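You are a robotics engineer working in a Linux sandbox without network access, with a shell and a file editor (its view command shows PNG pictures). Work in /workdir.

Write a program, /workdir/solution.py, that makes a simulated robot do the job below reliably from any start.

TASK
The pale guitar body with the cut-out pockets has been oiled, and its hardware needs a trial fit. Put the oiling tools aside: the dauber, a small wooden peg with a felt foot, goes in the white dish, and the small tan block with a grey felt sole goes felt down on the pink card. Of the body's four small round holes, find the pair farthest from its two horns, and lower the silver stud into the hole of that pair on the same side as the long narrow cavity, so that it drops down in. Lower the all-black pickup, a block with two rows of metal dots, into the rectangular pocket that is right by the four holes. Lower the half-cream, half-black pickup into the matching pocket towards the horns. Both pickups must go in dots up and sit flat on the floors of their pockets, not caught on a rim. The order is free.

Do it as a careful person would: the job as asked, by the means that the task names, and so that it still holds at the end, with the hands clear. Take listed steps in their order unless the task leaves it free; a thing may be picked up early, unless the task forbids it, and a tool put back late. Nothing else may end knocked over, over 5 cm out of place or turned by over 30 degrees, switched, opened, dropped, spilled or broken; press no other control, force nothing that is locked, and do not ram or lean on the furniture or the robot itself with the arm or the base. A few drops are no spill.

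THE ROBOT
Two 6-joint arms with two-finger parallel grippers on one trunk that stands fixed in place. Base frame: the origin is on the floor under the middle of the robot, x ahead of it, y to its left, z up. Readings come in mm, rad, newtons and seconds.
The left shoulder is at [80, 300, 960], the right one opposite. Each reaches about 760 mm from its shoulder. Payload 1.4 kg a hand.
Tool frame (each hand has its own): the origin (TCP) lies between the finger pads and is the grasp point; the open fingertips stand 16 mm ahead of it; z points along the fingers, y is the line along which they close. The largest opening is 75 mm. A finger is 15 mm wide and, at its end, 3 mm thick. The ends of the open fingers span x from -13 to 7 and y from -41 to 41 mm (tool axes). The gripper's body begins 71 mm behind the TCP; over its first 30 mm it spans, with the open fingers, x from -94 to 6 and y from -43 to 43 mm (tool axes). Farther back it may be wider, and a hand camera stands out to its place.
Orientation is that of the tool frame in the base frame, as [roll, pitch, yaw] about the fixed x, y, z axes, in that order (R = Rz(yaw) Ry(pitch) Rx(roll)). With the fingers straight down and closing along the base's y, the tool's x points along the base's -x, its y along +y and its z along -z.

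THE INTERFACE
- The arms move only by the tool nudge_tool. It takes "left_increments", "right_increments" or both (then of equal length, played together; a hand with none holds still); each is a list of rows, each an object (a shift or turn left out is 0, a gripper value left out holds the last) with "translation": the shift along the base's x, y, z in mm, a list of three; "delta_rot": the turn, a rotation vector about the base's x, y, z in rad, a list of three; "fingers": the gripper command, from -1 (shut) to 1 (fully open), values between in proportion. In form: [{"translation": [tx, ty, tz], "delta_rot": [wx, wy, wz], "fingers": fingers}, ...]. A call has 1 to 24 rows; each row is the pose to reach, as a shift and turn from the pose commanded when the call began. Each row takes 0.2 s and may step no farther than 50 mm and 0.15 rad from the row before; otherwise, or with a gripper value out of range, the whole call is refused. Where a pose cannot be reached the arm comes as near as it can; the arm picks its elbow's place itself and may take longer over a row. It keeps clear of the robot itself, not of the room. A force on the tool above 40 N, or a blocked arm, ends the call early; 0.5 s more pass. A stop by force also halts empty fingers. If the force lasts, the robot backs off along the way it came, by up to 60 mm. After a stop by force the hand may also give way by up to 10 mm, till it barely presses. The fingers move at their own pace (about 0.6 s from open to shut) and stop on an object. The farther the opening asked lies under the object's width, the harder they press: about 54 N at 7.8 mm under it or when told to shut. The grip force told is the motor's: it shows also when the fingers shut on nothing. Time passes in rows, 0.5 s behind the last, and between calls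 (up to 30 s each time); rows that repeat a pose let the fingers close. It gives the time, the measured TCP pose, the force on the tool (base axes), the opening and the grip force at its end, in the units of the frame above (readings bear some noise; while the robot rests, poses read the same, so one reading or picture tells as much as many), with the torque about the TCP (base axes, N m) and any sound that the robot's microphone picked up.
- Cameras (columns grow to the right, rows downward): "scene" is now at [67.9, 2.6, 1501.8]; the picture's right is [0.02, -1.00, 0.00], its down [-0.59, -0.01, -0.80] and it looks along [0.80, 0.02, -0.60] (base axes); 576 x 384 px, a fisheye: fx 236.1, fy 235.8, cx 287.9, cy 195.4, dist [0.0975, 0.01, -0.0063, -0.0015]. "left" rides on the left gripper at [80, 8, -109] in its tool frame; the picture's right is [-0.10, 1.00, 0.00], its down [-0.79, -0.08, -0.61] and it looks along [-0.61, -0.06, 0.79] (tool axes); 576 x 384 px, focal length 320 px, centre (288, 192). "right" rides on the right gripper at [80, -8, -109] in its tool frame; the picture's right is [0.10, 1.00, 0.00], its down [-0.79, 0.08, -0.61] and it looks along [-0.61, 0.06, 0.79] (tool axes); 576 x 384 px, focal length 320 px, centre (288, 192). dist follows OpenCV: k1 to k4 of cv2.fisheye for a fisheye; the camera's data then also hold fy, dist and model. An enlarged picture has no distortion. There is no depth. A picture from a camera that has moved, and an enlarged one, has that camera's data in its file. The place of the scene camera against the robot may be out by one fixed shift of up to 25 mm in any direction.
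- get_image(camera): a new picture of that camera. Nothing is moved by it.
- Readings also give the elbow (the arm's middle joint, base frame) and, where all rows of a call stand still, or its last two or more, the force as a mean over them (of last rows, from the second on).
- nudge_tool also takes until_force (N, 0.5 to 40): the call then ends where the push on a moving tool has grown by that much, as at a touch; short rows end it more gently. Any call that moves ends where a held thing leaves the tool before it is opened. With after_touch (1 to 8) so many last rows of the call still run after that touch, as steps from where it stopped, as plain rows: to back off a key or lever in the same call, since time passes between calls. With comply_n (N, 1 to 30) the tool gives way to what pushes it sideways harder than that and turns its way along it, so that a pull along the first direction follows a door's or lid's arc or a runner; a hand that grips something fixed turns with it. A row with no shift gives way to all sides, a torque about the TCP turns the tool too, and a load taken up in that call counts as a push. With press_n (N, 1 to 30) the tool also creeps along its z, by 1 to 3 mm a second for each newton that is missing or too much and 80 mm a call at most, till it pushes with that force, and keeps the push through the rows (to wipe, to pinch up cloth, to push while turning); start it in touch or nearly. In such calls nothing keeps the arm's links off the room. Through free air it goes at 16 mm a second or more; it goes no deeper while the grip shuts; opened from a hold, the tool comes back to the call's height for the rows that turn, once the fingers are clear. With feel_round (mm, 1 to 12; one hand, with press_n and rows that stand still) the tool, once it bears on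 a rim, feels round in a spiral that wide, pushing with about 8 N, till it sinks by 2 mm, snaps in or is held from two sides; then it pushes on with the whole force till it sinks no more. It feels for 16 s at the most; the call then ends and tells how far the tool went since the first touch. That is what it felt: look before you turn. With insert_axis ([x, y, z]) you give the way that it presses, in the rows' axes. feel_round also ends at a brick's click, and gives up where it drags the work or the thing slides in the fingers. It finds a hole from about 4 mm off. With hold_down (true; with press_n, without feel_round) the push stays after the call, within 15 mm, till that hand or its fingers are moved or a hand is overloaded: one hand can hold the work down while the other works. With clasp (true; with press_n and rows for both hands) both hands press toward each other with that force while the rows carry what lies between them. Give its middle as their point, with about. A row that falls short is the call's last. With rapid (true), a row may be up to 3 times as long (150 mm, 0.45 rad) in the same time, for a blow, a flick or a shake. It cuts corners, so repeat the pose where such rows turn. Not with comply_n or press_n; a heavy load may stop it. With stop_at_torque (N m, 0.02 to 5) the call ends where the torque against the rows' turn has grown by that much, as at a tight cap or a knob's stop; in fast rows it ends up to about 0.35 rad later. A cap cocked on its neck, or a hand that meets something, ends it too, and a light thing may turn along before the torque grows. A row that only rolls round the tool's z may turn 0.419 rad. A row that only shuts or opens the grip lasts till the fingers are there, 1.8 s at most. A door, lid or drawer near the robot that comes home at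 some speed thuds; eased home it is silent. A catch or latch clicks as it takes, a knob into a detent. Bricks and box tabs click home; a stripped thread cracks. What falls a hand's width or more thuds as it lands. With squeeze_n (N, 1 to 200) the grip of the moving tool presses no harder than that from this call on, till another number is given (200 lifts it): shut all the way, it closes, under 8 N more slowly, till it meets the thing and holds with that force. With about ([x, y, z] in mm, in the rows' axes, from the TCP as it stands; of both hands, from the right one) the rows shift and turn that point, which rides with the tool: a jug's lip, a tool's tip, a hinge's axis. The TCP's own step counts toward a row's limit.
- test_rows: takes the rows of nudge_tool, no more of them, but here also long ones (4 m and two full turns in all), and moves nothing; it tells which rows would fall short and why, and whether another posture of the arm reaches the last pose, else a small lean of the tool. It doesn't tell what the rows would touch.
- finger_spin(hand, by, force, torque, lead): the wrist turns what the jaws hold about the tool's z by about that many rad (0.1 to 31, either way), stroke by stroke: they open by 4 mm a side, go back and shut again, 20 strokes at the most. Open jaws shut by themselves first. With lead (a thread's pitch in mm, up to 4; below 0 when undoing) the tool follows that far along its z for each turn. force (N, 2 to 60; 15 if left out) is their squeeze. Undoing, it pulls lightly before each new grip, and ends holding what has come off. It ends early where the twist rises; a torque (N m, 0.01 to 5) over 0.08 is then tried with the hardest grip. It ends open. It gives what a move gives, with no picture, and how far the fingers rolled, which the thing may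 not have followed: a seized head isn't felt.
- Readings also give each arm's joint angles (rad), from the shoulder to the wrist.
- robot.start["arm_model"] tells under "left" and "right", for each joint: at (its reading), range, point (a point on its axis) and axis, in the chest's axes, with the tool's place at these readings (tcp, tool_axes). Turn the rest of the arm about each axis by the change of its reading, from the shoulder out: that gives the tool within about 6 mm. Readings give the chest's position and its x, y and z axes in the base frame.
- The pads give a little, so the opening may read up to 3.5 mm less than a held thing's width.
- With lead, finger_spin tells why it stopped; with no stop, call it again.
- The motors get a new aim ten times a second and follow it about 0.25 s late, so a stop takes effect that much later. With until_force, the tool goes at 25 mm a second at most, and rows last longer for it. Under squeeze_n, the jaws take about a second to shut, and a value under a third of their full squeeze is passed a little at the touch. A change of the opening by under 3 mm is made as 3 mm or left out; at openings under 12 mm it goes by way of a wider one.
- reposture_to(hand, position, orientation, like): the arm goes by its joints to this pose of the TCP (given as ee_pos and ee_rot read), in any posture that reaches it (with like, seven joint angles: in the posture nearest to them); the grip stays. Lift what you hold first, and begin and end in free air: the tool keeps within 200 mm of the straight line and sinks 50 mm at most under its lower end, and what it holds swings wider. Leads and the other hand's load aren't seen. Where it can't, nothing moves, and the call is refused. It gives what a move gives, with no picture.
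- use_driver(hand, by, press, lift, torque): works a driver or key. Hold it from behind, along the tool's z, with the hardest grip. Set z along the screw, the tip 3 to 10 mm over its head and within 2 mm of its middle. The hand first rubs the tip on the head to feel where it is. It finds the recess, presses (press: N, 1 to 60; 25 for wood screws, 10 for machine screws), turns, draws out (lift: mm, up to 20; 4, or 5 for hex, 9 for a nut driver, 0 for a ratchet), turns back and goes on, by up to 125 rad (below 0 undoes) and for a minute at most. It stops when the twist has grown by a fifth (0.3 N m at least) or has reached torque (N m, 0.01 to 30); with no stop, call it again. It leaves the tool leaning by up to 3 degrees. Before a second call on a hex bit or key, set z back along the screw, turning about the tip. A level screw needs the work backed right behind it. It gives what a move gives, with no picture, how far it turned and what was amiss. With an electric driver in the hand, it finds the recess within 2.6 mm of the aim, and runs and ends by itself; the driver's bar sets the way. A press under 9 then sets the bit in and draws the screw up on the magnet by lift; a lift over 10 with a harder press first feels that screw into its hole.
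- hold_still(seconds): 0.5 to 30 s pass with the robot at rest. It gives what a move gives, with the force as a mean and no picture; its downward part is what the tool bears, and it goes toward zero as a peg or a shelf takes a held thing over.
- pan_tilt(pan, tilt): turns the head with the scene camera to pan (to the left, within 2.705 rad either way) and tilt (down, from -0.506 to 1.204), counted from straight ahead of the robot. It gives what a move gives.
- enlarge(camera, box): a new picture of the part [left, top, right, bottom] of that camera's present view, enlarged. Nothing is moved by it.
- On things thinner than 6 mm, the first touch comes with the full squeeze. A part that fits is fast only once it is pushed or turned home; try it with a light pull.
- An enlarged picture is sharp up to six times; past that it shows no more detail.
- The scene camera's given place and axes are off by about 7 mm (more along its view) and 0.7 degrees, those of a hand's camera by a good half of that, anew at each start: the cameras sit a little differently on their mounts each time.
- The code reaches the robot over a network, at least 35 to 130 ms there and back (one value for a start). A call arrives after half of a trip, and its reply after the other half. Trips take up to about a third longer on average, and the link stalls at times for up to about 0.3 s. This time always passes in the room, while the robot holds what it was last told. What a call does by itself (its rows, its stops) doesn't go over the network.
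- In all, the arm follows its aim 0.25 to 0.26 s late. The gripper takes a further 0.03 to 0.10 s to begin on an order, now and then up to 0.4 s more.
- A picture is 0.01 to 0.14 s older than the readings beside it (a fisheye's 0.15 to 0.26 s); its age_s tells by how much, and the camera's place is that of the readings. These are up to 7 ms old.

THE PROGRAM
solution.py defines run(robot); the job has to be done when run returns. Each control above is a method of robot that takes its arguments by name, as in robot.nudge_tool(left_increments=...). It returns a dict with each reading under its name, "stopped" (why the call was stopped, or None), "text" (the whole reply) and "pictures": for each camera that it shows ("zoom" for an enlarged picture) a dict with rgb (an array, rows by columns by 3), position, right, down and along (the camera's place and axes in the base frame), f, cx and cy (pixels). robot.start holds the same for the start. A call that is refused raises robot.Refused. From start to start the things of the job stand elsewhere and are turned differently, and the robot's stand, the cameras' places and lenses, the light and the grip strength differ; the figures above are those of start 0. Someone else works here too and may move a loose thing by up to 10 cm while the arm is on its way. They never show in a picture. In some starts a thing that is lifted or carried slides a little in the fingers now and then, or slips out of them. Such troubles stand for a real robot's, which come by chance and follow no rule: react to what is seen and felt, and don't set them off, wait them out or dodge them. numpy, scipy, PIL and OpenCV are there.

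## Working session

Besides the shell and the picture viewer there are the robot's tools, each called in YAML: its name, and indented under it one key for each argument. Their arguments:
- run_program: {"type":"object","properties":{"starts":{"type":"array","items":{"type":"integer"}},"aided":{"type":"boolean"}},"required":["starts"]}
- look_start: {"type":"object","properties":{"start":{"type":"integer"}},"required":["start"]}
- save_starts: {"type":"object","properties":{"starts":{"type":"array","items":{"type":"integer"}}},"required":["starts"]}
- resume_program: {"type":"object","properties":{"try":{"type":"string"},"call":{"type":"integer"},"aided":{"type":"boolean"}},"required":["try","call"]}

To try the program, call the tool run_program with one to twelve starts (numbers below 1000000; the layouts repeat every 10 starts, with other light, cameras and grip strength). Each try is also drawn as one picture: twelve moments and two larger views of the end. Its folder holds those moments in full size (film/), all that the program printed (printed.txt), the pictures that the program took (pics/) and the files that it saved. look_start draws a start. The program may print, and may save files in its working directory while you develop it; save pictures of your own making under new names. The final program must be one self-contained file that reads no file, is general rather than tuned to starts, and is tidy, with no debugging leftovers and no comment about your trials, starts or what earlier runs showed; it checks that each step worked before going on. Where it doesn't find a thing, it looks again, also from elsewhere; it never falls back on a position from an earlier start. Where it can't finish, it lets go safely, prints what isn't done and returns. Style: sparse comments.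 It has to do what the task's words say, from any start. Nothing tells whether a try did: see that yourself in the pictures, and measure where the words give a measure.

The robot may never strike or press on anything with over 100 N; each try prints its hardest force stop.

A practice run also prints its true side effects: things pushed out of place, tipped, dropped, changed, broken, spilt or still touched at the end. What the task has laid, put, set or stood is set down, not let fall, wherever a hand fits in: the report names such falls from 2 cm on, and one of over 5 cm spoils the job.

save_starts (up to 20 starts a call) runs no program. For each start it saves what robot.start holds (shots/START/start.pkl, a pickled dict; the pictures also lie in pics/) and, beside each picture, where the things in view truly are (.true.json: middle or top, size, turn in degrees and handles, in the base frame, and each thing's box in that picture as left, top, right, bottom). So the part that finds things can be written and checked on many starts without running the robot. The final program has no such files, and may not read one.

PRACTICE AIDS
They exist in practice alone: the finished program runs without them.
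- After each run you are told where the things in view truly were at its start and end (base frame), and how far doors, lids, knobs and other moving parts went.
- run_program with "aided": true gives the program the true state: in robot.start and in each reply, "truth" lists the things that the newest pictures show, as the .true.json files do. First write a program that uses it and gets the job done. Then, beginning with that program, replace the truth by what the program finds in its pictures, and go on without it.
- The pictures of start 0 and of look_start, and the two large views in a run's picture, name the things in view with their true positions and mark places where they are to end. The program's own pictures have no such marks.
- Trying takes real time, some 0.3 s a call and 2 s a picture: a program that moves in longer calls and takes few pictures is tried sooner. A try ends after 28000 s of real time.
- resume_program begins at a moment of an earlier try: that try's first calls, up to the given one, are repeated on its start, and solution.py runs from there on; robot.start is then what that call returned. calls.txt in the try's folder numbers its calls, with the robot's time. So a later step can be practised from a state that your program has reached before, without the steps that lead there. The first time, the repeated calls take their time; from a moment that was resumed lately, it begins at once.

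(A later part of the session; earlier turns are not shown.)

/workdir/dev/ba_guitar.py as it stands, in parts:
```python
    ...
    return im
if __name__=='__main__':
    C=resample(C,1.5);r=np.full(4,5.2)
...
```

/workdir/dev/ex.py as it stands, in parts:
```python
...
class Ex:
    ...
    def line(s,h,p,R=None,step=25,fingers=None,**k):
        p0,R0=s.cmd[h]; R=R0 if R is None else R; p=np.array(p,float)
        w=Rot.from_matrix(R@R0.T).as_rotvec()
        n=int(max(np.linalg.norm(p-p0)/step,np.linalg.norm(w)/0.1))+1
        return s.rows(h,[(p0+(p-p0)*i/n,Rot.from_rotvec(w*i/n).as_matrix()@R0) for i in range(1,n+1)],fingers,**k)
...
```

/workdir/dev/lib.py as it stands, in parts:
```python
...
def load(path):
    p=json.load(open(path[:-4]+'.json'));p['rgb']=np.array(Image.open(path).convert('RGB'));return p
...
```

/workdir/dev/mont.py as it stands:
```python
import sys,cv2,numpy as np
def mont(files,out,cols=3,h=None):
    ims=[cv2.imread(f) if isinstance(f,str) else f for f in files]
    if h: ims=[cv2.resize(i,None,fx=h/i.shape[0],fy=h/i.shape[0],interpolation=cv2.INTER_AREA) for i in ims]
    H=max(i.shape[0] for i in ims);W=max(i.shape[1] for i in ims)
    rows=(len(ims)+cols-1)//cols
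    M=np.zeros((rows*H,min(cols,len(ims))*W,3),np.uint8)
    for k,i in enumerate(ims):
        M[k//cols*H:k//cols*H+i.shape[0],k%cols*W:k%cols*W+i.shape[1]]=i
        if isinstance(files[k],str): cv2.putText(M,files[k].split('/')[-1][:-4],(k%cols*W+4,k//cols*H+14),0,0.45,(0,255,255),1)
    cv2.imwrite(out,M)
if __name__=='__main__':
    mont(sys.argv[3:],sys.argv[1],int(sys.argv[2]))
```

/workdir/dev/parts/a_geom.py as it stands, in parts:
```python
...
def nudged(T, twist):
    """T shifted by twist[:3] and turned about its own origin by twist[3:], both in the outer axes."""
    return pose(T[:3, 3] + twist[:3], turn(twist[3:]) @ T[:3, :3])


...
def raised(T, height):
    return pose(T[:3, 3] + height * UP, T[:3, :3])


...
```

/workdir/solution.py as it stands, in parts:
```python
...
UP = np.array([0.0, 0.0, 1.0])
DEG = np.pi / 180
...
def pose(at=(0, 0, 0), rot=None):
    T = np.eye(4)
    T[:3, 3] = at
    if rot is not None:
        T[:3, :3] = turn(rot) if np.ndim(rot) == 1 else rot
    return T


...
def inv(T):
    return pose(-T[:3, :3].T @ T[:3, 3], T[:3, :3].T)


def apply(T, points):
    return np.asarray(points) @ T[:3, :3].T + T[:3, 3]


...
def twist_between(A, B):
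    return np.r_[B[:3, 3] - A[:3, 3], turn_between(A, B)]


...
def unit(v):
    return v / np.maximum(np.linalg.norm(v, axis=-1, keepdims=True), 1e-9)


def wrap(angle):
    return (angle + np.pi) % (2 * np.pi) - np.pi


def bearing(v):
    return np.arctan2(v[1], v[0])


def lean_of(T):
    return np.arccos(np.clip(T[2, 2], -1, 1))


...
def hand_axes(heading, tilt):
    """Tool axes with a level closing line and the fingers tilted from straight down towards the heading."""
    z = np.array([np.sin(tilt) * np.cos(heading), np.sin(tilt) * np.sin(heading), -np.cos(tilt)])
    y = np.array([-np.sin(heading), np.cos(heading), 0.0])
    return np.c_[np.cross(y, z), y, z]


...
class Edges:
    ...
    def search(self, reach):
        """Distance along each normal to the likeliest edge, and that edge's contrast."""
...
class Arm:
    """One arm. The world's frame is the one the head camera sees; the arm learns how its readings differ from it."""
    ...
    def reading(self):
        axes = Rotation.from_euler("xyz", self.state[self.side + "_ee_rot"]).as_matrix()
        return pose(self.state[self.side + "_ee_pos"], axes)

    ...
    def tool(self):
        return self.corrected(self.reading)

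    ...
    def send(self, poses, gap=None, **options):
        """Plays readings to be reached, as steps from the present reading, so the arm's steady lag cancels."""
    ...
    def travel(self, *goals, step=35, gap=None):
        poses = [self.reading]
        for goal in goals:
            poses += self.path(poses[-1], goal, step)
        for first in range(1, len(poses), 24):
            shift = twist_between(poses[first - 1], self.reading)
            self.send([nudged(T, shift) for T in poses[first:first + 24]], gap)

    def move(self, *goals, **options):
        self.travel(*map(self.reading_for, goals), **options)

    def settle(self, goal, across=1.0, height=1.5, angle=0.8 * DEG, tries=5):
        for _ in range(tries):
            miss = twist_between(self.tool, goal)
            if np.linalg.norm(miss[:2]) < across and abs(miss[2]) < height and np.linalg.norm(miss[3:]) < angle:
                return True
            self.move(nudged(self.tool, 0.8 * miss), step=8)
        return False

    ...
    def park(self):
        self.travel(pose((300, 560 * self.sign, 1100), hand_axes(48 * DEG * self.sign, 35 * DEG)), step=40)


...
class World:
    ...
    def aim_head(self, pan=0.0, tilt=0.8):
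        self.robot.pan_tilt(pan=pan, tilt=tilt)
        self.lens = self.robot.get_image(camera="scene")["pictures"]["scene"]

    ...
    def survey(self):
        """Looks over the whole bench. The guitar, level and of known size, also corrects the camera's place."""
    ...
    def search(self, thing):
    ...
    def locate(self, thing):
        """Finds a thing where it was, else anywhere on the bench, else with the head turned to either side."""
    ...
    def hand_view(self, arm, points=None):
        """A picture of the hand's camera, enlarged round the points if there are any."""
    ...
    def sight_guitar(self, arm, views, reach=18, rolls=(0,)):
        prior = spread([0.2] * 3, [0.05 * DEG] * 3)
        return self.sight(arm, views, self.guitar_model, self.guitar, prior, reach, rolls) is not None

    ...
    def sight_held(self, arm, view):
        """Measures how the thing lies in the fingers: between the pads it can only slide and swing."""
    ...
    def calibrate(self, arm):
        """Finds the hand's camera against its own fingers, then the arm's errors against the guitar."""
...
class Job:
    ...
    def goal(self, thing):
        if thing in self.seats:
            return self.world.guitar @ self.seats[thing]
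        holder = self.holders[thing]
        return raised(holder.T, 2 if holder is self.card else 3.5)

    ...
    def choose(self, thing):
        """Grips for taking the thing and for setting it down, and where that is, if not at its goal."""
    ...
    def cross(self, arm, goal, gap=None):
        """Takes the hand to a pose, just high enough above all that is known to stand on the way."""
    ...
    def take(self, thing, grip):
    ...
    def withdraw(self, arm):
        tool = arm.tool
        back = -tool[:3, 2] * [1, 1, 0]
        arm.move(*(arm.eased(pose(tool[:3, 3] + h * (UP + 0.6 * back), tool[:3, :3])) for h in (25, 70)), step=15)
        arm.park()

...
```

```bash
cd /workdir; cat > dev/exp1.py <<'E'
import pickle
class Kin:
    def __init__(s,m):
        idx=[0,1,3,4,5,6]
        s.at=np.array(m['at'])[idx]
        s.pt=np.array(m['point'])[idx]+[0,0,960]; s.ax=np.array(m['axis'])[idx]
        s.T0=pose(np.array(m['tcp'])+[0,0,960],np.array(m['tool_axes']).T)
    def fk(s,q):
        T=np.eye(4)
        for p,a,d in zip(s.pt,s.ax,q-s.at): T=T@pose(p,unit(a)*d)@pose(-p)
        return T@s.T0
def run(robot):
    log=[]
    class R:
        start=robot.start
        def nudge_tool(s,**k):
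            r=robot.nudge_tool(**k);log.append((k,{a:b for a,b in r.items() if a!='pictures'},tag[0]));return r
    tag=['go'];rb=R()
    arm=Arm(rb,'right');K=Kin(robot.start['arm_model']['right'])
    q=lambda: np.array(arm.state['right_joint angles'])[[0,1,3,4,5,6]]
    def raw(ts):
        arm.state=rb.nudge_tool(right_increments=[{'translation':list(map(float,t[:3])),'delta_rot':list(map(float,t[3:]))} for t in ts])
    arm.travel(pose(arm.reading[:3,3]+[-15,0,110],arm.reading[:3,:3]))
    rng=np.random.default_rng(0)
    for at,h,t in (((510,20,1050),35,40),((450,-250,1040),0,30)):
        tag[0]='go';arm.travel(pose(at,hand_axes(h*DEG,t*DEG)))
        for j in range(6):
            tag[0]='j%d'%j
            for sgn,n in ((1,9),(-1,16),(1,9)):
                for _ in range(n):
                    d=np.zeros(6);d[j]=sgn*(0.003 if j<3 else 0.005)
                    raw([twist_between(K.fk(q()),K.fk(q()+d))])
        tag[0]='rand'
        for _ in range(40):
            d=np.r_[rng.normal(size=3)*rng.choice([2,5,12]),rng.normal(size=3)*0.005];n=rng.choice([1,2,4,8])
            d[2]+=0.3*(at[2]-arm.reading[2,3])
            d[:3]*=min(1,30/np.linalg.norm(d[:3]))
            raw([d*(i+1)/n for i in range(n)])
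    pickle.dump((log,{k:v for k,v in robot.start.items() if k!='pictures'}),open('log.pkl','wb'))
E
cp solution.py dev/last_solution.py; cat dev/parts/*.py dev/exp1.py > solution.py
```

```text
(no output)
```

run_program:
  starts: [21,22]

```text
start 21: the program ran to its end; ended at 435 s after 491 calls; force stops 0; side effects: none; picture: runs/014_start21/film.png
truly, at the start (base frame, mm): lower tailpiece hole top [522.0, 28.0, 916.0], turned -15.0 degrees; felt oil dauber middle [564.0, -163.0, 943.0], turned -90.0 degrees; felt waxing block middle [530.0, 140.0, 958.0], turned -90.0 degrees; build card middle [460.0, 447.0, 901.0], turned 138.0 degrees; black pickup middle [567.0, 328.0, 910.0], turned -121.0 degrees; bridge pickup pocket top [563.0, -55.0, 924.0], turned -90.0 degrees; cream striped pickup middle [460.0, -270.0, 910.0], turned -90.0 degrees; neck pickup pocket top [564.0, -153.0, 924.0], turned -90.0 degrees; tool drawer middle [600.0, 370.0, 740.0], slid to 0.0 (shut 0.0, open 360.0); hardware drawer middle [600.0, -410.0, 740.0], slid to 0.0 (shut 0.0, open 360.0); guitar body middle [569.0, -56.0, 921.0], turned -90.0 degrees; drilled stud holder middle [705.0, -400.0, 911.0], turned -108.0 degrees; clamp drawer middle [600.0, -20.0, 740.0], slid to 0.0 (shut 0.0, open 360.0)
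truly, at the end (base frame, mm): bridge stud middle [550.0, -250.0, 918.0], turned -90.0 degrees; lower tailpiece hole top [522.0, 28.0, 916.0], turned -15.0 degrees; felt oil dauber middle [564.0, -163.0, 943.0], turned -90.0 degrees; white oil dish middle [501.0, -419.0, 918.0], turned 48.0 degrees; felt waxing block middle [530.0, 140.0, 958.0], turned -90.0 degrees; build card middle [460.0, 447.0, 901.0], turned 138.0 degrees; black pickup middle [567.0, 328.0, 910.0], turned -121.0 degrees; bridge pickup pocket top [563.0, -55.0, 924.0], turned -90.0 degrees; cream striped pickup middle [460.0, -270.0, 910.0], turned -90.0 degrees; neck pickup pocket top [564.0, -153.0, 924.0], turned -90.0 degrees; guitar body middle [569.0, -56.0, 921.0], turned -90.0 degrees; tool drawer middle [600.0, 370.0, 740.0], slid to 0.0 (shut 0.0, open 360.0); drilled stud holder middle [705.0, -400.0, 911.0], turned -108.0 degrees; hardware drawer middle [600.0, -410.0, 740.0], slid to 0.0 (shut 0.0, open 360.0); clamp drawer middle [600.0, -20.0, 740.0], slid to 0.0 (shut 0.0, open 360.0); wax tin lid middle [792.0, -92.0, 920.0], turned -62.0 degrees
truly, parts that move: tool drawer slides from 0 (shut) to 360 (open) mm: 0 at the start, 0 to 0 on the way, 0 at the end; hardware drawer slides from 0 (shut) to 360 (open) mm: 0 at the start, 0 to 0 on the way, 0 at the end; clamp drawer slides from 0 (shut) to 360 (open) mm: 0 at the start, 0 to 0 on the way, 0 at the end

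start 22: the program ran to its end; ended at 470 s after 491 calls; force stops 0; side effects: none; picture: runs/014_start22/film.png
truly, at the start (base frame, mm): lower tailpiece hole top [522.0, 28.0, 916.0], turned -15.0 degrees; felt oil dauber middle [564.0, -163.0, 943.0], turned -90.0 degrees; felt waxing block middle [530.0, 140.0, 958.0], turned -90.0 degrees; black pickup middle [474.0, 311.0, 910.0], turned -49.0 degrees; bridge pickup pocket top [563.0, -55.0, 924.0], turned -90.0 degrees; cream striped pickup middle [460.0, -270.0, 910.0], turned -90.0 degrees; neck pickup pocket top [564.0, -153.0, 924.0], turned -90.0 degrees; tool drawer middle [600.0, 370.0, 740.0], slid to 0.0 (shut 0.0, open 360.0); hardware drawer middle [600.0, -410.0, 740.0], slid to 0.0 (shut 0.0, open 360.0); guitar body middle [569.0, -56.0, 921.0], turned -90.0 degrees; drilled stud holder middle [705.0, -400.0, 911.0], turned -108.0 degrees; clamp drawer middle [600.0, -20.0, 740.0], slid to 0.0 (shut 0.0, open 360.0)
truly, at the end (base frame, mm): bridge stud middle [550.0, -250.0, 918.0], turned -90.0 degrees; lower tailpiece hole top [522.0, 28.0, 916.0], turned -15.0 degrees; felt oil dauber middle [564.0, -163.0, 943.0], turned -90.0 degrees; white oil dish middle [538.0, -420.0, 918.0], turned -34.0 degrees; felt waxing block middle [530.0, 140.0, 958.0], turned -90.0 degrees; black pickup middle [474.0, 311.0, 910.0], turned -49.0 degrees; bridge pickup pocket top [563.0, -55.0, 924.0], turned -90.0 degrees; cream striped pickup middle [460.0, -270.0, 910.0], turned -90.0 degrees; neck pickup pocket top [564.0, -153.0, 924.0], turned -90.0 degrees; guitar body middle [569.0, -56.0, 921.0], turned -90.0 degrees; tool drawer middle [600.0, 370.0, 740.0],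 slid to 0.0 (shut 0.0, open 360.0); drilled stud holder middle [705.0, -400.0, 911.0], turned -108.0 degrees; hardware drawer middle [600.0, -410.0, 740.0], slid to 0.0 (shut 0.0, open 360.0); clamp drawer middle [600.0, -20.0, 740.0], slid to 0.0 (shut 0.0, open 360.0); wax tin lid middle [792.0, -92.0, 920.0], turned -62.0 degrees; sanding block middle [808.0, -267.0, 915.0], turned -10.0 degrees
truly, parts that move: tool drawer slides from 0 (shut) to 360 (open) mm: 0 at the start, 0 to 0 on the way, 0 at the end; hardware drawer slides from 0 (shut) to 360 (open) mm: 0 at the start, 0 to 0 on the way, 0 at the end; clamp drawer slides from 0 (shut) to 360 (open) mm: 0 at the start, 0 to 0 on the way, 0 at the end
```

```bash
cd /workdir; cat > dev/fr1.py <<'E'
from lib import *
exec(open('/workdir/dev/exp1.py').read().split('def run')[0])
import matplotlib; matplotlib.use('Agg'); import matplotlib.pyplot as plt
IDX=[0,1,3,4,5,6]
def rd(s,side='right'): return pose(s[side+'_ee_pos'],Rotation.from_euler('xyz',s[side+'_ee_rot']).as_matrix())
def jac(K,q): 
    T=K.fk(q);return np.array([twist_between(T,K.fk(q+1e-5*e))/1e-5 for e in np.eye(6)]).T
def ik(K,T,q):
    for _ in range(6): q=q+np.linalg.solve(jac(K,q),twist_between(K.fk(q),T))
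    return q
def data(run):
    log,st=pickle.load(open(f'/workdir/runs/{run}/log.pkl','rb'));K=Kin(st['arm_model']['right'])
    C=pose((400,-300,890),hand_axes(0,0));out=[];q0=K.at
    for k,r,tag in log:
        row=k['right_increments'][-1];C=nudged(C,np.r_[row['translation'],row['delta_rot']])
        q=np.array(r['right_joint angles'])[IDX];T=rd(r);qq=ik(K,T,q);qc=ik(K,C,q)
        tau=jac(K,qq).T@np.r_[np.array(r['right_contact_force'])/1000,r['right_moment']]
        out.append((tag,qc,qq,q,tau,len(k['right_increments']),twist_between(C,T)))
    return K,out
if __name__=='__main__':
  for run in ('014_start21','014_start22'):
    K,out=data(run)
    tag=np.array([o[0] for o in out]);qc,qq,q,tau=(np.array([o[i] for o in out]) for i in (1,2,3,4))
    print('ik-vs-reading',(qq-q).std(0)*1e3,(qq-q).mean(0)*1e3)
    fig,ax=plt.subplots(4,6,figsize=(20,12))
    half=np.arange(len(out))>len(out)//2
    for j in range(6):
        for h in (0,1):
            m=(tag=='j%d'%j)&(half==h);ax[h,j].plot((qc[m,j]-qc[m,j][0])*1e3,(qq[m,j]-qc[m,j][0])*1e3,'.-');ax[h,j].grid()
        ax[2,j].plot((qc-qq)[:,j]*1e3,tau[:,j],'.');ax[2,j].grid()
        ax[3,j].plot((qc-qq)[:,j]*1e3,'.-',lw=.4);ax[3,j].grid()
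    plt.tight_layout();plt.savefig(f'/workdir/m{run[-1]}.png',dpi=75)
E
cd dev; python3 fr1.py
```

```text
Traceback (most recent call last):
  File "/workdir/dev/fr1.py", line 3, in <module>
    import matplotlib; matplotlib.use('Agg'); import matplotlib.pyplot as plt
    ^^^^^^^^^^^^^^^^^
ModuleNotFoundError: No module named 'matplotlib'
```

```bash
cd /workdir; cat > dev/plot.py <<'E'
import numpy as np, cv2
def plot(series,size=(330,250),title='',lines=True):
    im=np.full((size[1],size[0],3),255,np.uint8)
    X=np.concatenate([np.asarray(s[0],float) for s in series]);Y=np.concatenate([np.asarray(s[1],float) for s in series])
    x0,x1,y0,y1=X.min(),X.max()+1e-9,Y.min(),Y.max()+1e-9
    px=lambda x:(38+(x-x0)/(x1-x0)*(size[0]-46));py=lambda y:(size[1]-18-(y-y0)/(y1-y0)*(size[1]-34))
    def ticks(a,b):
        s=10**np.floor(np.log10((b-a)/3));s*=[1,2,5,10][np.searchsorted([1.5,3.5,7.5],(b-a)/4/s)];return np.arange(np.ceil(a/s),np.floor(b/s)+1)*s
    for t in ticks(x0,x1): cv2.line(im,(int(px(t)),14),(int(px(t)),size[1]-18),(225,)*3);cv2.putText(im,'%g'%round(t,6),(int(px(t))-10,size[1]-4),0,.35,(0,0,0))
    for t in ticks(y0,y1): cv2.line(im,(38,int(py(t))),(size[0]-8,int(py(t))),(225,)*3);cv2.putText(im,'%g'%round(t,6),(2,int(py(t))+4),0,.35,(0,0,0))
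    for s,c in zip(series,[(200,0,0),(0,0,220),(0,150,0),(0,140,220),(160,0,160),(120,120,0)]*9):
        P=(np.c_[px(np.asarray(s[0],float)),py(np.asarray(s[1],float))]*16).astype(np.int32)
        if lines: cv2.polylines(im,[P],False,c,1,cv2.LINE_AA,4)
        for p in P: cv2.circle(im,tuple(p),28,c,-1,cv2.LINE_AA,4)
    cv2.putText(im,title,(40,11),0,.4,(0,0,0));return im
def grid(ims,cols,path):
    while len(ims)%cols: ims.append(np.full_like(ims[0],255))
    cv2.imwrite(path,np.vstack([np.hstack(ims[i:i+cols]) for i in range(0,len(ims),cols)]))
E
python3 - <<'E'
p='/workdir/dev/fr1.py';s=open(p).read()
s=s.replace("import matplotlib; matplotlib.use('Agg'); import matplotlib.pyplot as plt","from plot import *")
s=s[:s.index("    fig,ax=")]+'''    half=np.arange(len(out))>len(out)//2;ims=[]
    for j in range(6):
        ims.append(plot([((qc[m,j]-qc[m,j][0])*1e3,(qq[m,j]-qc[m,j][0])*1e3) for m in [(tag=='j%d'%j)&(half==h) for h in (0,1)]],title='j%d q vs cmd'%j))
        ims.append(plot([((qc-qq)[m,j]*1e3,tau[m,j]) for m in (~half,half)],title='tau vs lag',lines=False))
        ims.append(plot([(np.arange(len(out)),(qc-qq)[:,j]*1e3)],title='lag'))
    grid(ims,3,f'/workdir/m{run[-1]}.png')
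'''
open(p,'w').write(s)
E
cd dev; python3 fr1.py
```

```text
ik-vs-reading [0.7  3.1  6.14 3.49 1.07 0.85] [-0.1  -0.22  0.33 -0.24 -0.02  0.09]
ik-vs-reading [0.69 2.28 4.44 2.66 1.01 0.97] [-0.04 -0.21 -0.12  0.03  0.08  0.01]
```

View /workdir/m1.png

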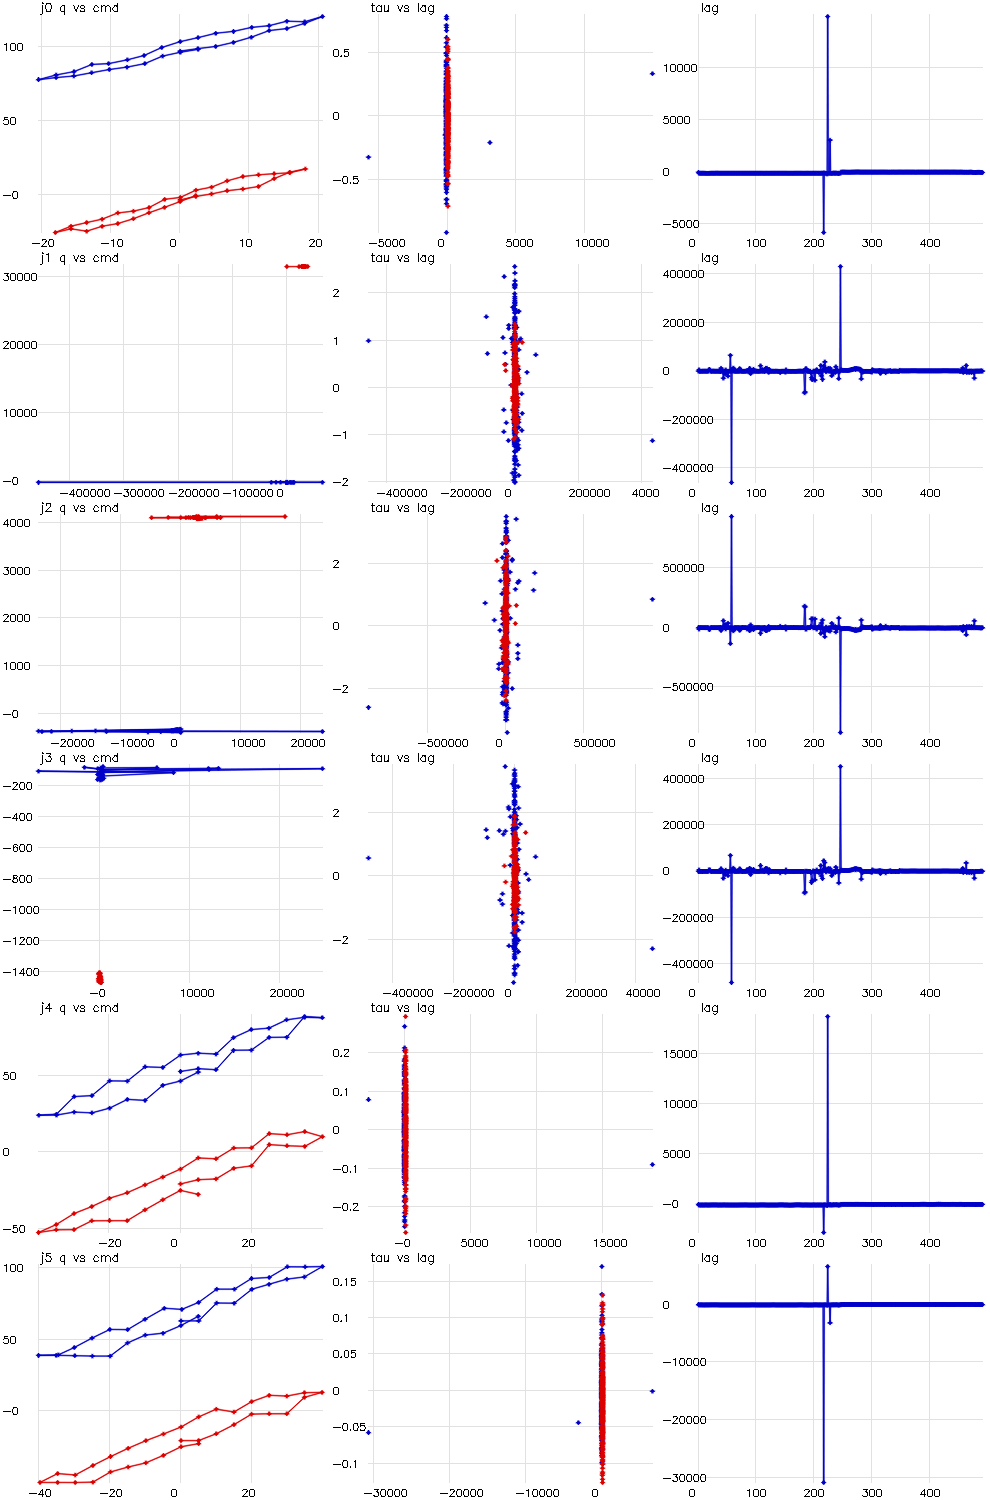

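```bash
cd /workdir/dev; python3 - <<'E'
from fr1 import *
log,st=pickle.load(open(f'/workdir/runs/014_start21/log.pkl','rb'))
print(st['right_ee_pos'])
C=pose((400,-300,890),hand_axes(0,0))
for i,(k,r,tag) in enumerate(log):
    row=k['right_increments'][-1];C=nudged(C,np.r_[row['translation'],row['delta_rot']])
    if i<6 or tag=='go' or i%40==0: print(i,tag,len(k['right_increments']),np.array(row['translation']),C[:3,3],r['right_ee_pos'],twist_between(C,rd(r))[3:]*1e3, r['right_joint angles'])
print(log[1][1]['text'])
E
```

```text
[307.1, -297.7, 884.6]
0 go 4 [-15.   0. 110.] [ 385. -300. 1000.] [290.1, -297.1, 990.3] [ 8.56  5.05 12.57] [0.007, 0.014, 0.0, 1.772, 1.361, 1.562, -0.005]
1 go 14 [219.9 317.1  59.7] [ 604.9   17.1 1059.7] [510.8, 18.6, 1057.9] [ 10.92 -16.55  11.88] [0.616, 0.759, 0.0, 0.574, 1.084, 1.574, 0.005]
2 j0 1 [-0.96  1.35  0.  ] [ 603.94   18.45 1059.7 ] [510.6, 19.4, 1057.7] [  9.83 -14.87  11.88] [0.618, 0.768, 0.0, 0.559, 1.093, 1.574, 0.005]
3 j0 1 [-0.96  1.35  0.  ] [ 602.98   19.8  1059.7 ] [510.5, 20.4, 1058.4] [ 11.   -16.5    9.88] [0.618, 0.775, 0.0, 0.546, 1.1, 1.574, 0.005]
4 j0 1 [-0.96  1.35  0.  ] [ 602.02   21.15 1059.7 ] [509.7, 21.0, 1058.1] [  8.77 -13.18   9.88] [0.62, 0.777, 0.0, 0.539, 1.105, 1.573, 0.003]
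5 j0 1 [-0.96  1.35  0.  ] [ 601.05   22.5  1059.7 ] [508.9, 22.4, 1058.5] [  8.81 -13.15  10.88] [0.623, 0.78, 0.0, 0.534, 1.108, 1.574, 0.005]
40 j1 1 [ 0.21  0.15 -1.6 ] [ 604.13   20.63 1051.69] [511.3, 22.2, 1038.7] [-4.14  5.86 10.89] [0.62, 0.81, 0.0, 0.545, 1.107, 1.574, 0.007]
80 j2 1 [0.24 0.17 1.02] [ 601.82   18.99 1049.32] [508.7, 20.8, 1048.1] [ 8.72 -9.56 13.15] [0.621, 0.805, 0.0, 0.518, 1.131, 1.574, 0.007]
120 j3 1 [0.87 0.62 0.59] [ 602.06   19.16 1053.86] [508.6, 20.7, 1048.2] [ 0.19 -3.31 10.5 ] [0.621, 0.801, 0.0, 0.522, 1.129, 1.576, 0.007]
160 j4 1 [-0.49  0.67  0.01] [ 598.79   21.93 1053.23] [506.3, 23.2, 1041.5] [-10.33  -2.59   7.61] [0.623, 0.794, 0.0, 0.562, 1.11, 1.562, 0.007]
200 j5 1 [-0.13  0.18 -0.  ] [ 602.58   16.67 1053.18] [508.9, 18.6, 1044.8] [-6.95 -0.02 20.13] [0.623, 0.806, 0.0, 0.522, 1.136, 1.587, -0.016]
240 rand 4 [-27.18 -10.     7.83] [ 588.83   39.37 1112.47] [474.8, 23.5, 1075.4] [ 3.35 -1.75 28.52] [0.679, 0.597, 0.0, 0.787, 1.023, 1.627, 0.017]
246 go 9 [ -42.3 -253.3  -13. ] [ 564.15 -235.67 1076.78] [451.3, -250.2, 1044.8] [ 13.04 -23.52  28.15] [0.141, 0.161, 0.0, 1.438, 1.004, 1.635, 0.117]
280 j0 1 [-0.15  1.17  0.  ] [ 563.94 -233.32 1076.78] [449.5, -249.1, 1044.4] [ 11.4  -18.48  20.12] [0.145, 0.161, 0.0, 1.44, 1.011, 1.639, 0.12]
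320 j2 1 [-0.53 -0.08 -0.99] [ 561.41 -233.69 1068.66] [446.8, -250.5, 1041.0] [  9.79 -30.18  16.91] [0.143, 0.157, 0.0, 1.452, 1.012, 1.642, 0.12]
360 j3 1 [1.15 0.17 0.37] [ 556.77 -234.37 1070.12] [441.3, -250.0, 1038.9] [ 10.95 -17.95  20.74] [0.147, 0.164, 0.0, 1.443, 1.045, 1.641, 0.122]
400 j4 1 [-0.1   0.82 -0.03] [ 561.41 -233.68 1071.53] [447.0, -250.7, 1040.4] [  4.21 -22.22  19.07] [0.147, 0.164, 0.0, 1.445, 1.019, 1.648, 0.119]
440 j5 1 [ 0.01 -0.22  0.  ] [ 561.64 -236.65 1071.54] [447.8, -251.4, 1040.7] [ 17.86 -24.91  15.46] [0.147, 0.164, 0.0, 1.445, 1.016, 1.649, 0.099]
480 rand 2 [ 0.19 -1.41  0.92] [ 521.48 -211.89 1062.77] [406.3, -226.5, 1028.6] [  6.13 -17.1   18.36] [0.222, 0.051, 0.0, 1.606, 1.011, 1.655, 0.211]
time_s: 4.8
left_ee_pos: [305.5, 299.4, 891.9]
left_ee_rot: [-3.138, 0.0, 3.14]
left_contact_force: [0.8, -0.2, -0.3]
left_moment: [-0.02, -0.04, 0.0]
left_finger_gap: 75.0
left_gripper_force: 0.1
left_joint angles: [0.0, 0.127, 0.0, 2.047, 0.967, 1.567, 0.0]
left_elbow: [114.0, 299.9, 1222.1]
right_ee_pos: [510.8, 18.6, 1057.9]
right_ee_rot: [3.14, 0.723, -2.535]
right_contact_force: [2.0, 0.0, 0.5]
right_moment: [0.0, -0.02, -0.02]
right_finger_gap: 75.0
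right_gripper_force: 0.1
right_joint angles: [0.616, 0.759, 0.0, 0.574, 1.084, 1.574, 0.005]
right_elbow: [224.9, -183.0, 1150.9]
right joints allow a turn about the tool's z of: [2.094, -2.094]
chest position: [-0.2, -0.0, 959.9]
chest axes: [[1.0, 0.0, 0.0], [0.0, 1.0, 0.0], [0.0, 0.0, 1.0]]
head pan, tilt: [-0.122, 0.806]
```

```bash
cd /workdir/dev; python3 - <<'E'
p='/workdir/dev/fr1.py';s=open(p).read()
s=s.replace("C=pose((400,-300,890),hand_axes(0,0));","C=raised(rd(st),4);").replace("qc=ik(K,C,q)","qc=qq+np.linalg.solve(jac(K,qq),twist_between(T,C))")
s=s.replace("        q=np.array(r['right_joint","        if r['stopped'] or 'short' in r['text']: print(len(out),tag,r['stopped'],[l for l in r['text'].split('\\n') if 'short' in l])\n        q=np.array(r['right_joint")
open(p,'w').write(s)
E
python3 fr1.py
```

```text
217 rand None ["right hand out of reach, approached as far as the arm can: row 2 (row 2: the arm can't take that pose from this posture; short by 5.0 mm and 0.0 rad)"]
219 rand None ["right hand out of reach, approached as far as the arm can: row 1 (row 1: the arm can't take that pose from this posture; short by 6.0 mm and 0.0 rad)"]
223 rand None ["right hand out of reach, approached as far as the arm can: row 1 (row 1: the arm can't take that pose from this posture; short by 8.0 mm and 0.0 rad)"]
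238 rand None ["right hand out of reach, approached as far as the arm can: row 3 (row 3: the arm can't take that pose from this posture; short by 5.0 mm and 0.0 rad)"]
ik-vs-reading [0.7  3.1  6.14 3.49 1.07 0.85] [-0.1  -0.22  0.33 -0.24 -0.02  0.09]
217 rand None ["right hand out of reach, approached as far as the arm can: row 1 (row 1: the arm can't take that pose from this posture; short by 6.0 mm and 0.0 rad)"]
218 rand None ["right hand out of reach, approached as far as the arm can: row 4 (row 4: the arm can't take that pose from this posture; short by 4.0 mm and 0.0 rad)"]
219 rand None ["right hand out of reach, approached as far as the arm can: row 1 (row 1: the arm can't take that pose from this posture; short by 7.0 mm and 0.0 rad)"]
223 rand None ["right hand out of reach, approached as far as the arm can: row 1 (row 1: the arm can't take that pose from this posture; short by 9.0 mm and 0.0 rad)"]
238 rand None ["right hand out of reach, approached as far as the arm can: row 4 (row 4: the arm can't take that pose from this posture; short by 5.0 mm and 0.0 rad)"]
ik-vs-reading [0.69 2.28 4.44 2.66 1.01 0.97] [-0.04 -0.21 -0.12  0.03  0.08  0.01]
```

View /workdir/m1.png

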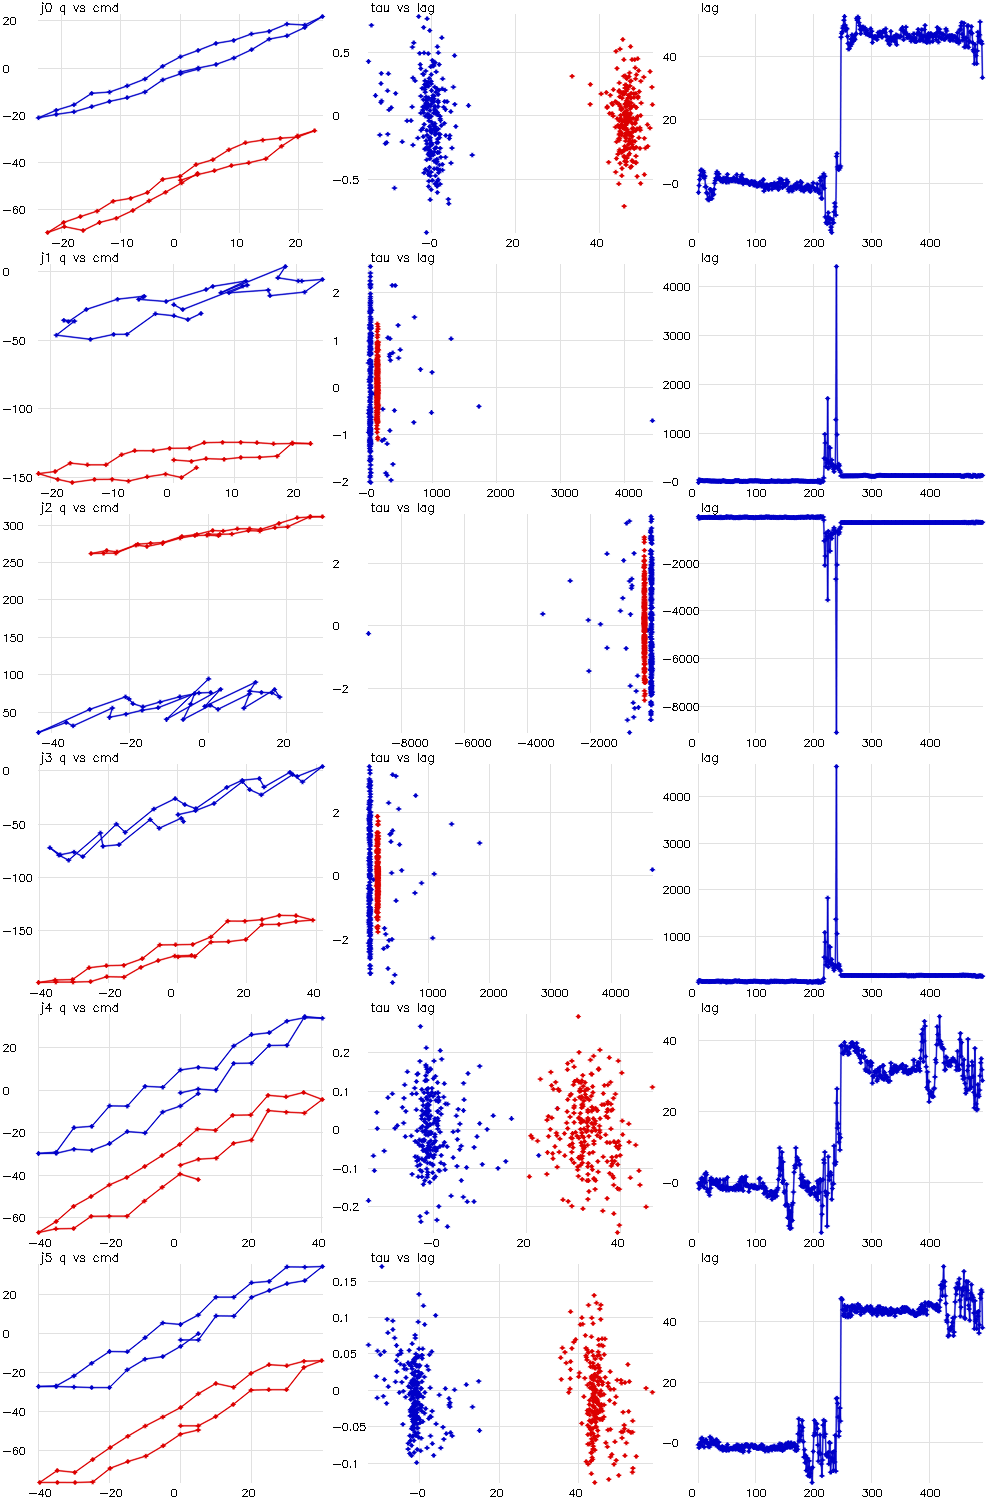

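```bash
cd /workdir/dev; cat > fr2.py <<'E'
from fr1 import *
def data2(run,first=247):
    log,st=pickle.load(open(f'/workdir/runs/{run}/log.pkl','rb'));K=Kin(st['arm_model']['right'])
    C=None;out=[]
    for k,r,tag in log[first-1:]:
        T=rd(r)
        if C is None: C=T
        else:
            row=k['right_increments'][-1];C=nudged(C,np.r_[row['translation'],row['delta_rot']])
        q=np.array(r['right_joint angles'])[IDX];qq=ik(K,T,q);qc=ik(K,C,q)
        tau=jac(K,qq).T@np.r_[np.array(r['right_contact_force'])/1000,r['right_moment']]
        out.append((tag,qc,qq,q,tau,len(k['right_increments']),twist_between(C,T)))
    return out
if __name__=='__main__':
    out=data2('014_start21')
    tag=np.array([o[0] for o in out]);qc,qq,q,tau=(np.array([o[i] for o in out]) for i in (1,2,3,4));n=np.arange(len(out))
    ims=[]
    for j in (1,2,3):
        ims.append(plot([(n,(qc[:,j]-qc[0,j])*1e3),(n,(qq[:,j]-qc[0,j])*1e3)],(1500,260),'j%d cmd(blue) q(red)'%j))
        ims.append(plot([(n,(qc-qq)[:,j]*1e3),(n,tau[:,j]*8)],(1500,200),'lag, 8 tau'))
    for j in range(3): pass
    m=tag!='rand'
    ims=[]
    for j in (1,2,3):
        ims.append(plot([(n[m],(qc[m,j]-qc[0,j])*1e3),(n[m],(qq[m,j]-qc[0,j])*1e3)],(1500,260),'j%d cmd(blue) q(red)'%j))
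        ims.append(plot([(n,(qc-qq)[:,j]*1e3),(n,tau[:,j]*8)],(1500,200),'lag, 8 tau'))
    cv2.imwrite('/workdir/m.png',np.vstack(ims))
E
python3 fr2.py
```

```text
(no output)
```

View /workdir/m.png

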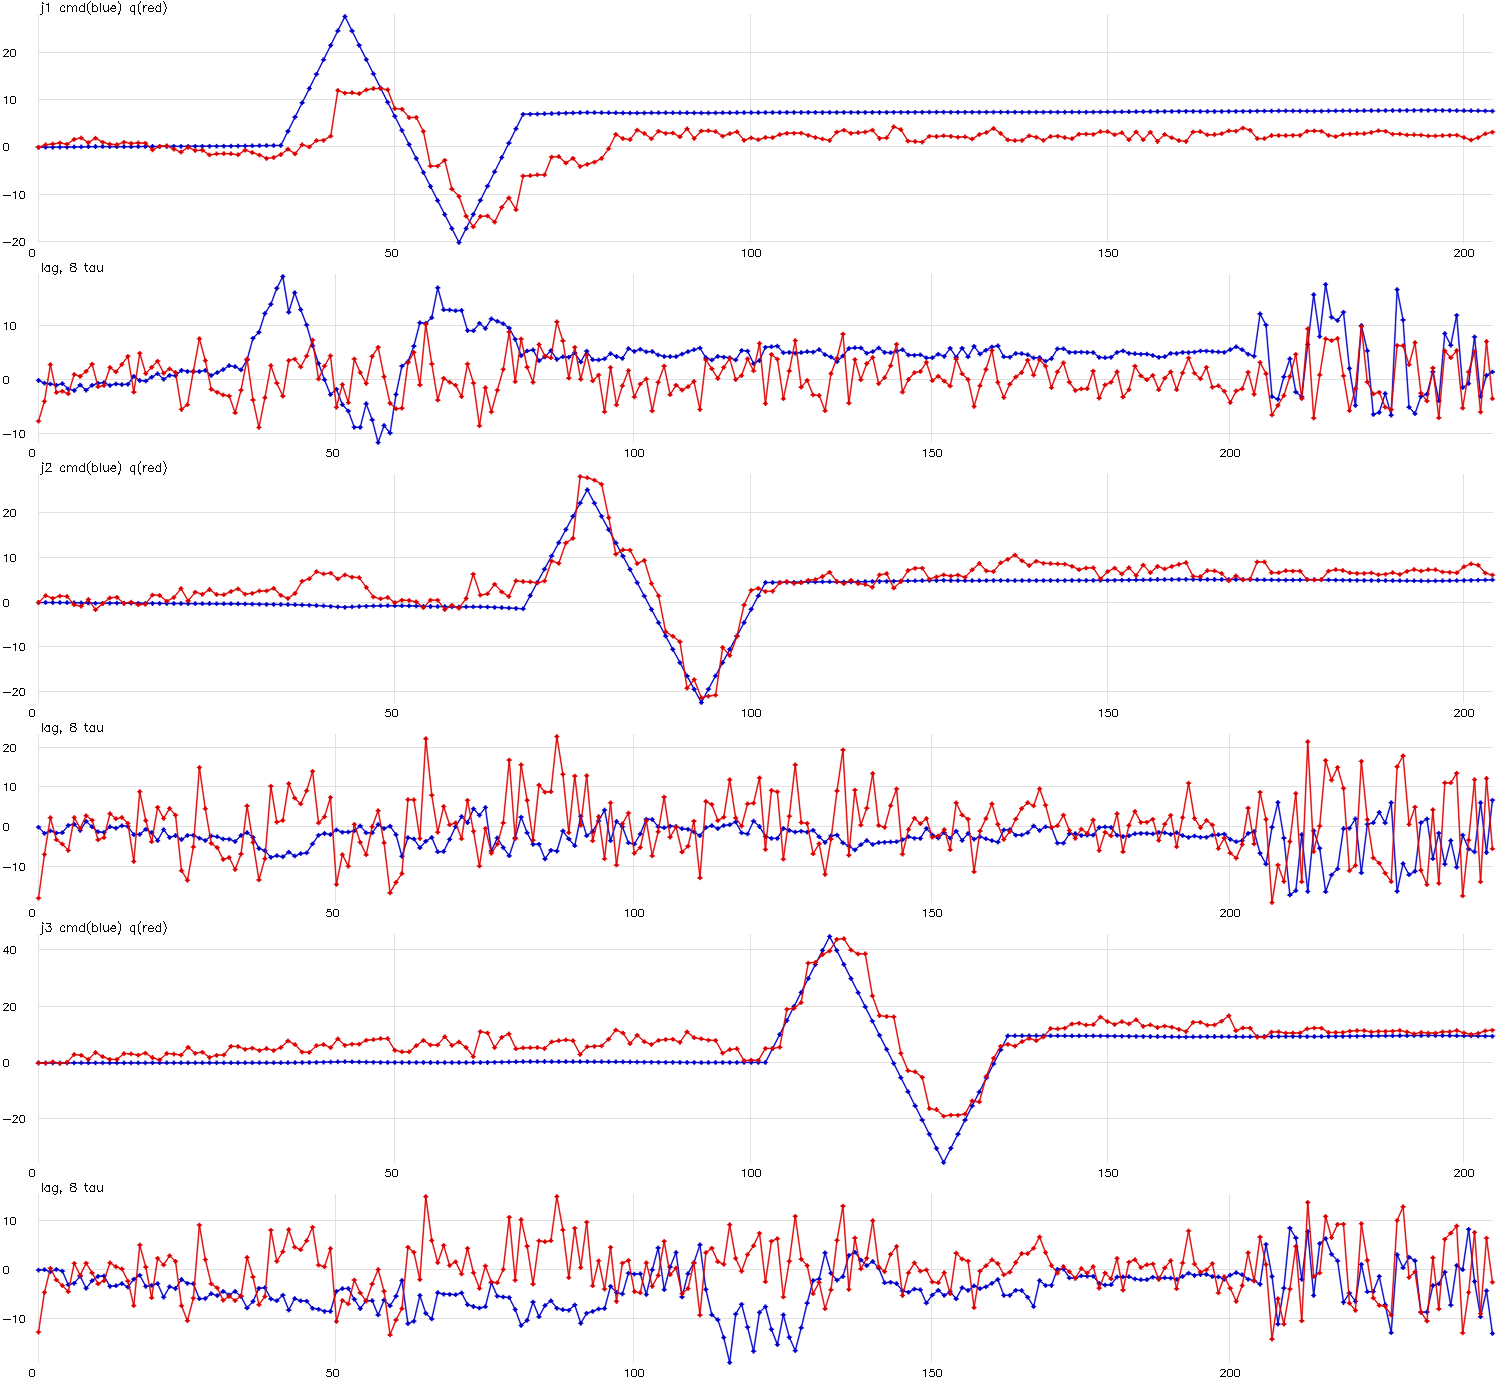

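```bash
cd /workdir; cat > dev/exp2.py <<'E'
def run(robot):
    job=Job(robot);world=job.world
    for arm in job.arms:
        arm.travel(pose(arm.reading[:3, 3] + [-15, 0, 110], arm.reading[:3, :3]));arm.park()
    world.aim_head();world.survey()
    for thing in world.things: world.search(thing)
    thing=job.stud
    for _ in range(3):
        world.locate(thing)
        pick,place,spot=job.choose(thing);arm=pick.arm
        if not arm.calibrated: world.calibrate(arm)
        try: job.take(thing,pick);break
        except Failed: job.withdraw(arm)
    first=job.goal(thing);spin=wrap(bearing((place.tool @ arm.hold)[:, 0]) - bearing(first[:, 0]))
    seat=lambda h,o=(0,0): raised(pose((*o,0))@first,h)@pose(rot=spin*UP)@inv(arm.hold)
    def look():
        views = [world.hand_view(arm), world.hand_view(arm, np.vstack([apply(T @ arm.hold, thing.shape.points) for T in (arm.tool, seat(24))]))]
        world.sight_held(arm, views[1]);world.sight_guitar(arm, views);thing.T = arm.tool @ arm.hold
    rel=lambda: (thing.T.__setitem__(slice(None),arm.tool@arm.hold), (arm.tool@arm.hold)[:3,3]-first[:3,3]-26*UP)[1]
    job.cross(arm,seat(44));look()
    for o in ((0,0),(1.5,0),(0,1.5),(-2,0),(0,-2.5),(0,0)):
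        arm.settle(seat(33,o),1,3,tries=3);look();arm.settle(seat(31,o),.8,3,tries=3)
        a=rel();t=arm.state['time_s']
        arm.send([arm.reading],press_n=6,feel_round=4,insert_axis=[0,0,-1])
        b=rel();txt=arm.state['text']
        try: look()
        except Failed as e: print(e)
        print(o,'from',a,'to',b,'seen',rel(),'lean %.1f'%(lean_of(thing.T)/DEG),'t %.1f'%(arm.state['time_s']-t),arm.state['stopped'],[l for l in txt.split('\n') if not l.startswith(('left','right_','right j','chest','head','time'))])
        arm.move(raised(arm.tool,34-b[2]-26),step=8)
E
cat dev/parts/*.py dev/tracer.py dev/exp2.py > solution.py
```

```text
(no output)
```

run_program:
  starts: [21]

```text
start 21: the program ran to its end; ended at 192 s after 108 calls; force stops 0; side effects: stud is still touched; picture: runs/015_start21/film.png
truly, at the start (base frame, mm): lower tailpiece hole top [522.0, 28.0, 916.0], turned -15.0 degrees; felt oil dauber middle [564.0, -163.0, 943.0], turned -90.0 degrees; felt waxing block middle [530.0, 140.0, 958.0], turned -90.0 degrees; build card middle [460.0, 447.0, 901.0], turned 138.0 degrees; black pickup middle [567.0, 328.0, 910.0], turned -121.0 degrees; bridge pickup pocket top [563.0, -55.0, 924.0], turned -90.0 degrees; cream striped pickup middle [460.0, -270.0, 910.0], turned -90.0 degrees; neck pickup pocket top [564.0, -153.0, 924.0], turned -90.0 degrees; tool drawer middle [600.0, 370.0, 740.0], slid to 0.0 (shut 0.0, open 360.0); hardware drawer middle [600.0, -410.0, 740.0], slid to 0.0 (shut 0.0, open 360.0); guitar body middle [569.0, -56.0, 921.0], turned -90.0 degrees; drilled stud holder middle [705.0, -400.0, 911.0], turned -108.0 degrees; clamp drawer middle [600.0, -20.0, 740.0], slid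 to 0.0 (shut 0.0, open 360.0)
truly, at the end (base frame, mm): bridge stud middle [512.0, 23.0, 948.0], turned -65.0 degrees; lower tailpiece hole top [512.0, 23.0, 916.0], turned -13.0 degrees; felt waxing block middle [517.0, 135.0, 958.0], turned -88.0 degrees; build card middle [460.0, 447.0, 901.0], turned 138.0 degrees; black pickup middle [567.0, 328.0, 910.0], turned -121.0 degrees; guitar body middle [562.0, -60.0, 921.0], turned -88.0 degrees; clamp drawer middle [600.0, -20.0, 740.0], slid to 0.0 (shut 0.0, open 360.0); wax tin lid middle [792.0, -92.0, 920.0], turned -62.0 degrees; cream pickup bobbin middle [892.0, 45.0, 906.0], turned -102.0 degrees; black pickup bobbin middle [880.0, 130.0, 906.0], turned -55.0 degrees; rough heel block middle [887.0, -72.0, 917.0], turned 70.0 degrees; rough maple caul middle [867.0, -180.0, 911.0], turned 115.0 degrees; sanding block middle [808.0, -267.0, 915.0], turned -10.0 degrees; winder switch middle [924.0, -12.0, 930.0], turned to -14.0 degrees (shut -14.0, open 14.0); tool drawer middle [600.0, 370.0, 740.0], slid to 0.0 (shut 0.0, open 360.0); fretboard oil bottle middle [885.0, 225.0, 964.0], turned -125.0 degrees
truly, parts that move: tool drawer slides from 0 (shut) to 360 (open) mm: 0 at the start, 0 to 0 on the way, 0 at the end; hardware drawer slides from 0 (shut) to 360 (open) mm: 0 at the start, 0 to 0 on the way, 0 at the end; clamp drawer slides from 0 (shut) to 360 (open) mm: 0 at the start, 0 to 0 on the way, 0 at the end; winder switch turns from -14 (shut) to 14 (open) degrees: -14 at the start, -14 to -14 on the way, -14 at the end
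(0, 0) from [0.6 0.  7.8] to [12.9 10.9 -2.1] seen [9.7 5.1 0.1] lean 11.0 t 18.2 None ['the right tool went since the first touch: [1.4, 1.6, -1.9]']
(1.5, 0) from [-2.5 -2.2  1.3] to [-1.1 -2.8 -2.8] seen [-0.5 -1.6 -6.3] lean 1.6 t 4.9 stopped in row 1 (right hand): it sank and bears again, or is held from two sides; the commanded pose is now the measured one ['the right tool went since the first touch: [0.0, -0.3, -5.2]', 'stopped in row 1 (right hand): it sank and bears again, or is held from two sides; the commanded pose is now the measured one']
(0, 1.5) from [-1.1 -0.3 -1.1] to [ 6.4  6.5 -6.7] seen [ 2.7  1.2 -6.7] lean 5.9 t 22.3 None ['the right tool went since the first touch: [0.4, 0.3, -2.1]']
(-2, 0) from [-5.3 -4.6 -3.6] to [ 1.  3. -9.] seen [-1.  -0.2 -8. ] lean 8.8 t 20.1 None ['the right tool went since the first touch: [-0.4, -0.3, -4.0]']
(0, -2.5) from [-4.7 -4.9 -5.1] to [ -0.2   1.5 -11.1] seen [ -1.4  -0.5 -10.1] lean 7.2 t 20.3 None ['the right tool went since the first touch: [-0.4, 0.2, -4.4]']
(0, 0) from [-3.7 -3.8 -6.8] to [  1.6   3.7 -11.5] seen [  0.7   1.5 -11.7] lean 7.6 t 20.6 None ['the right tool went since the first touch: [-0.4, 0.1, -3.5]']
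```

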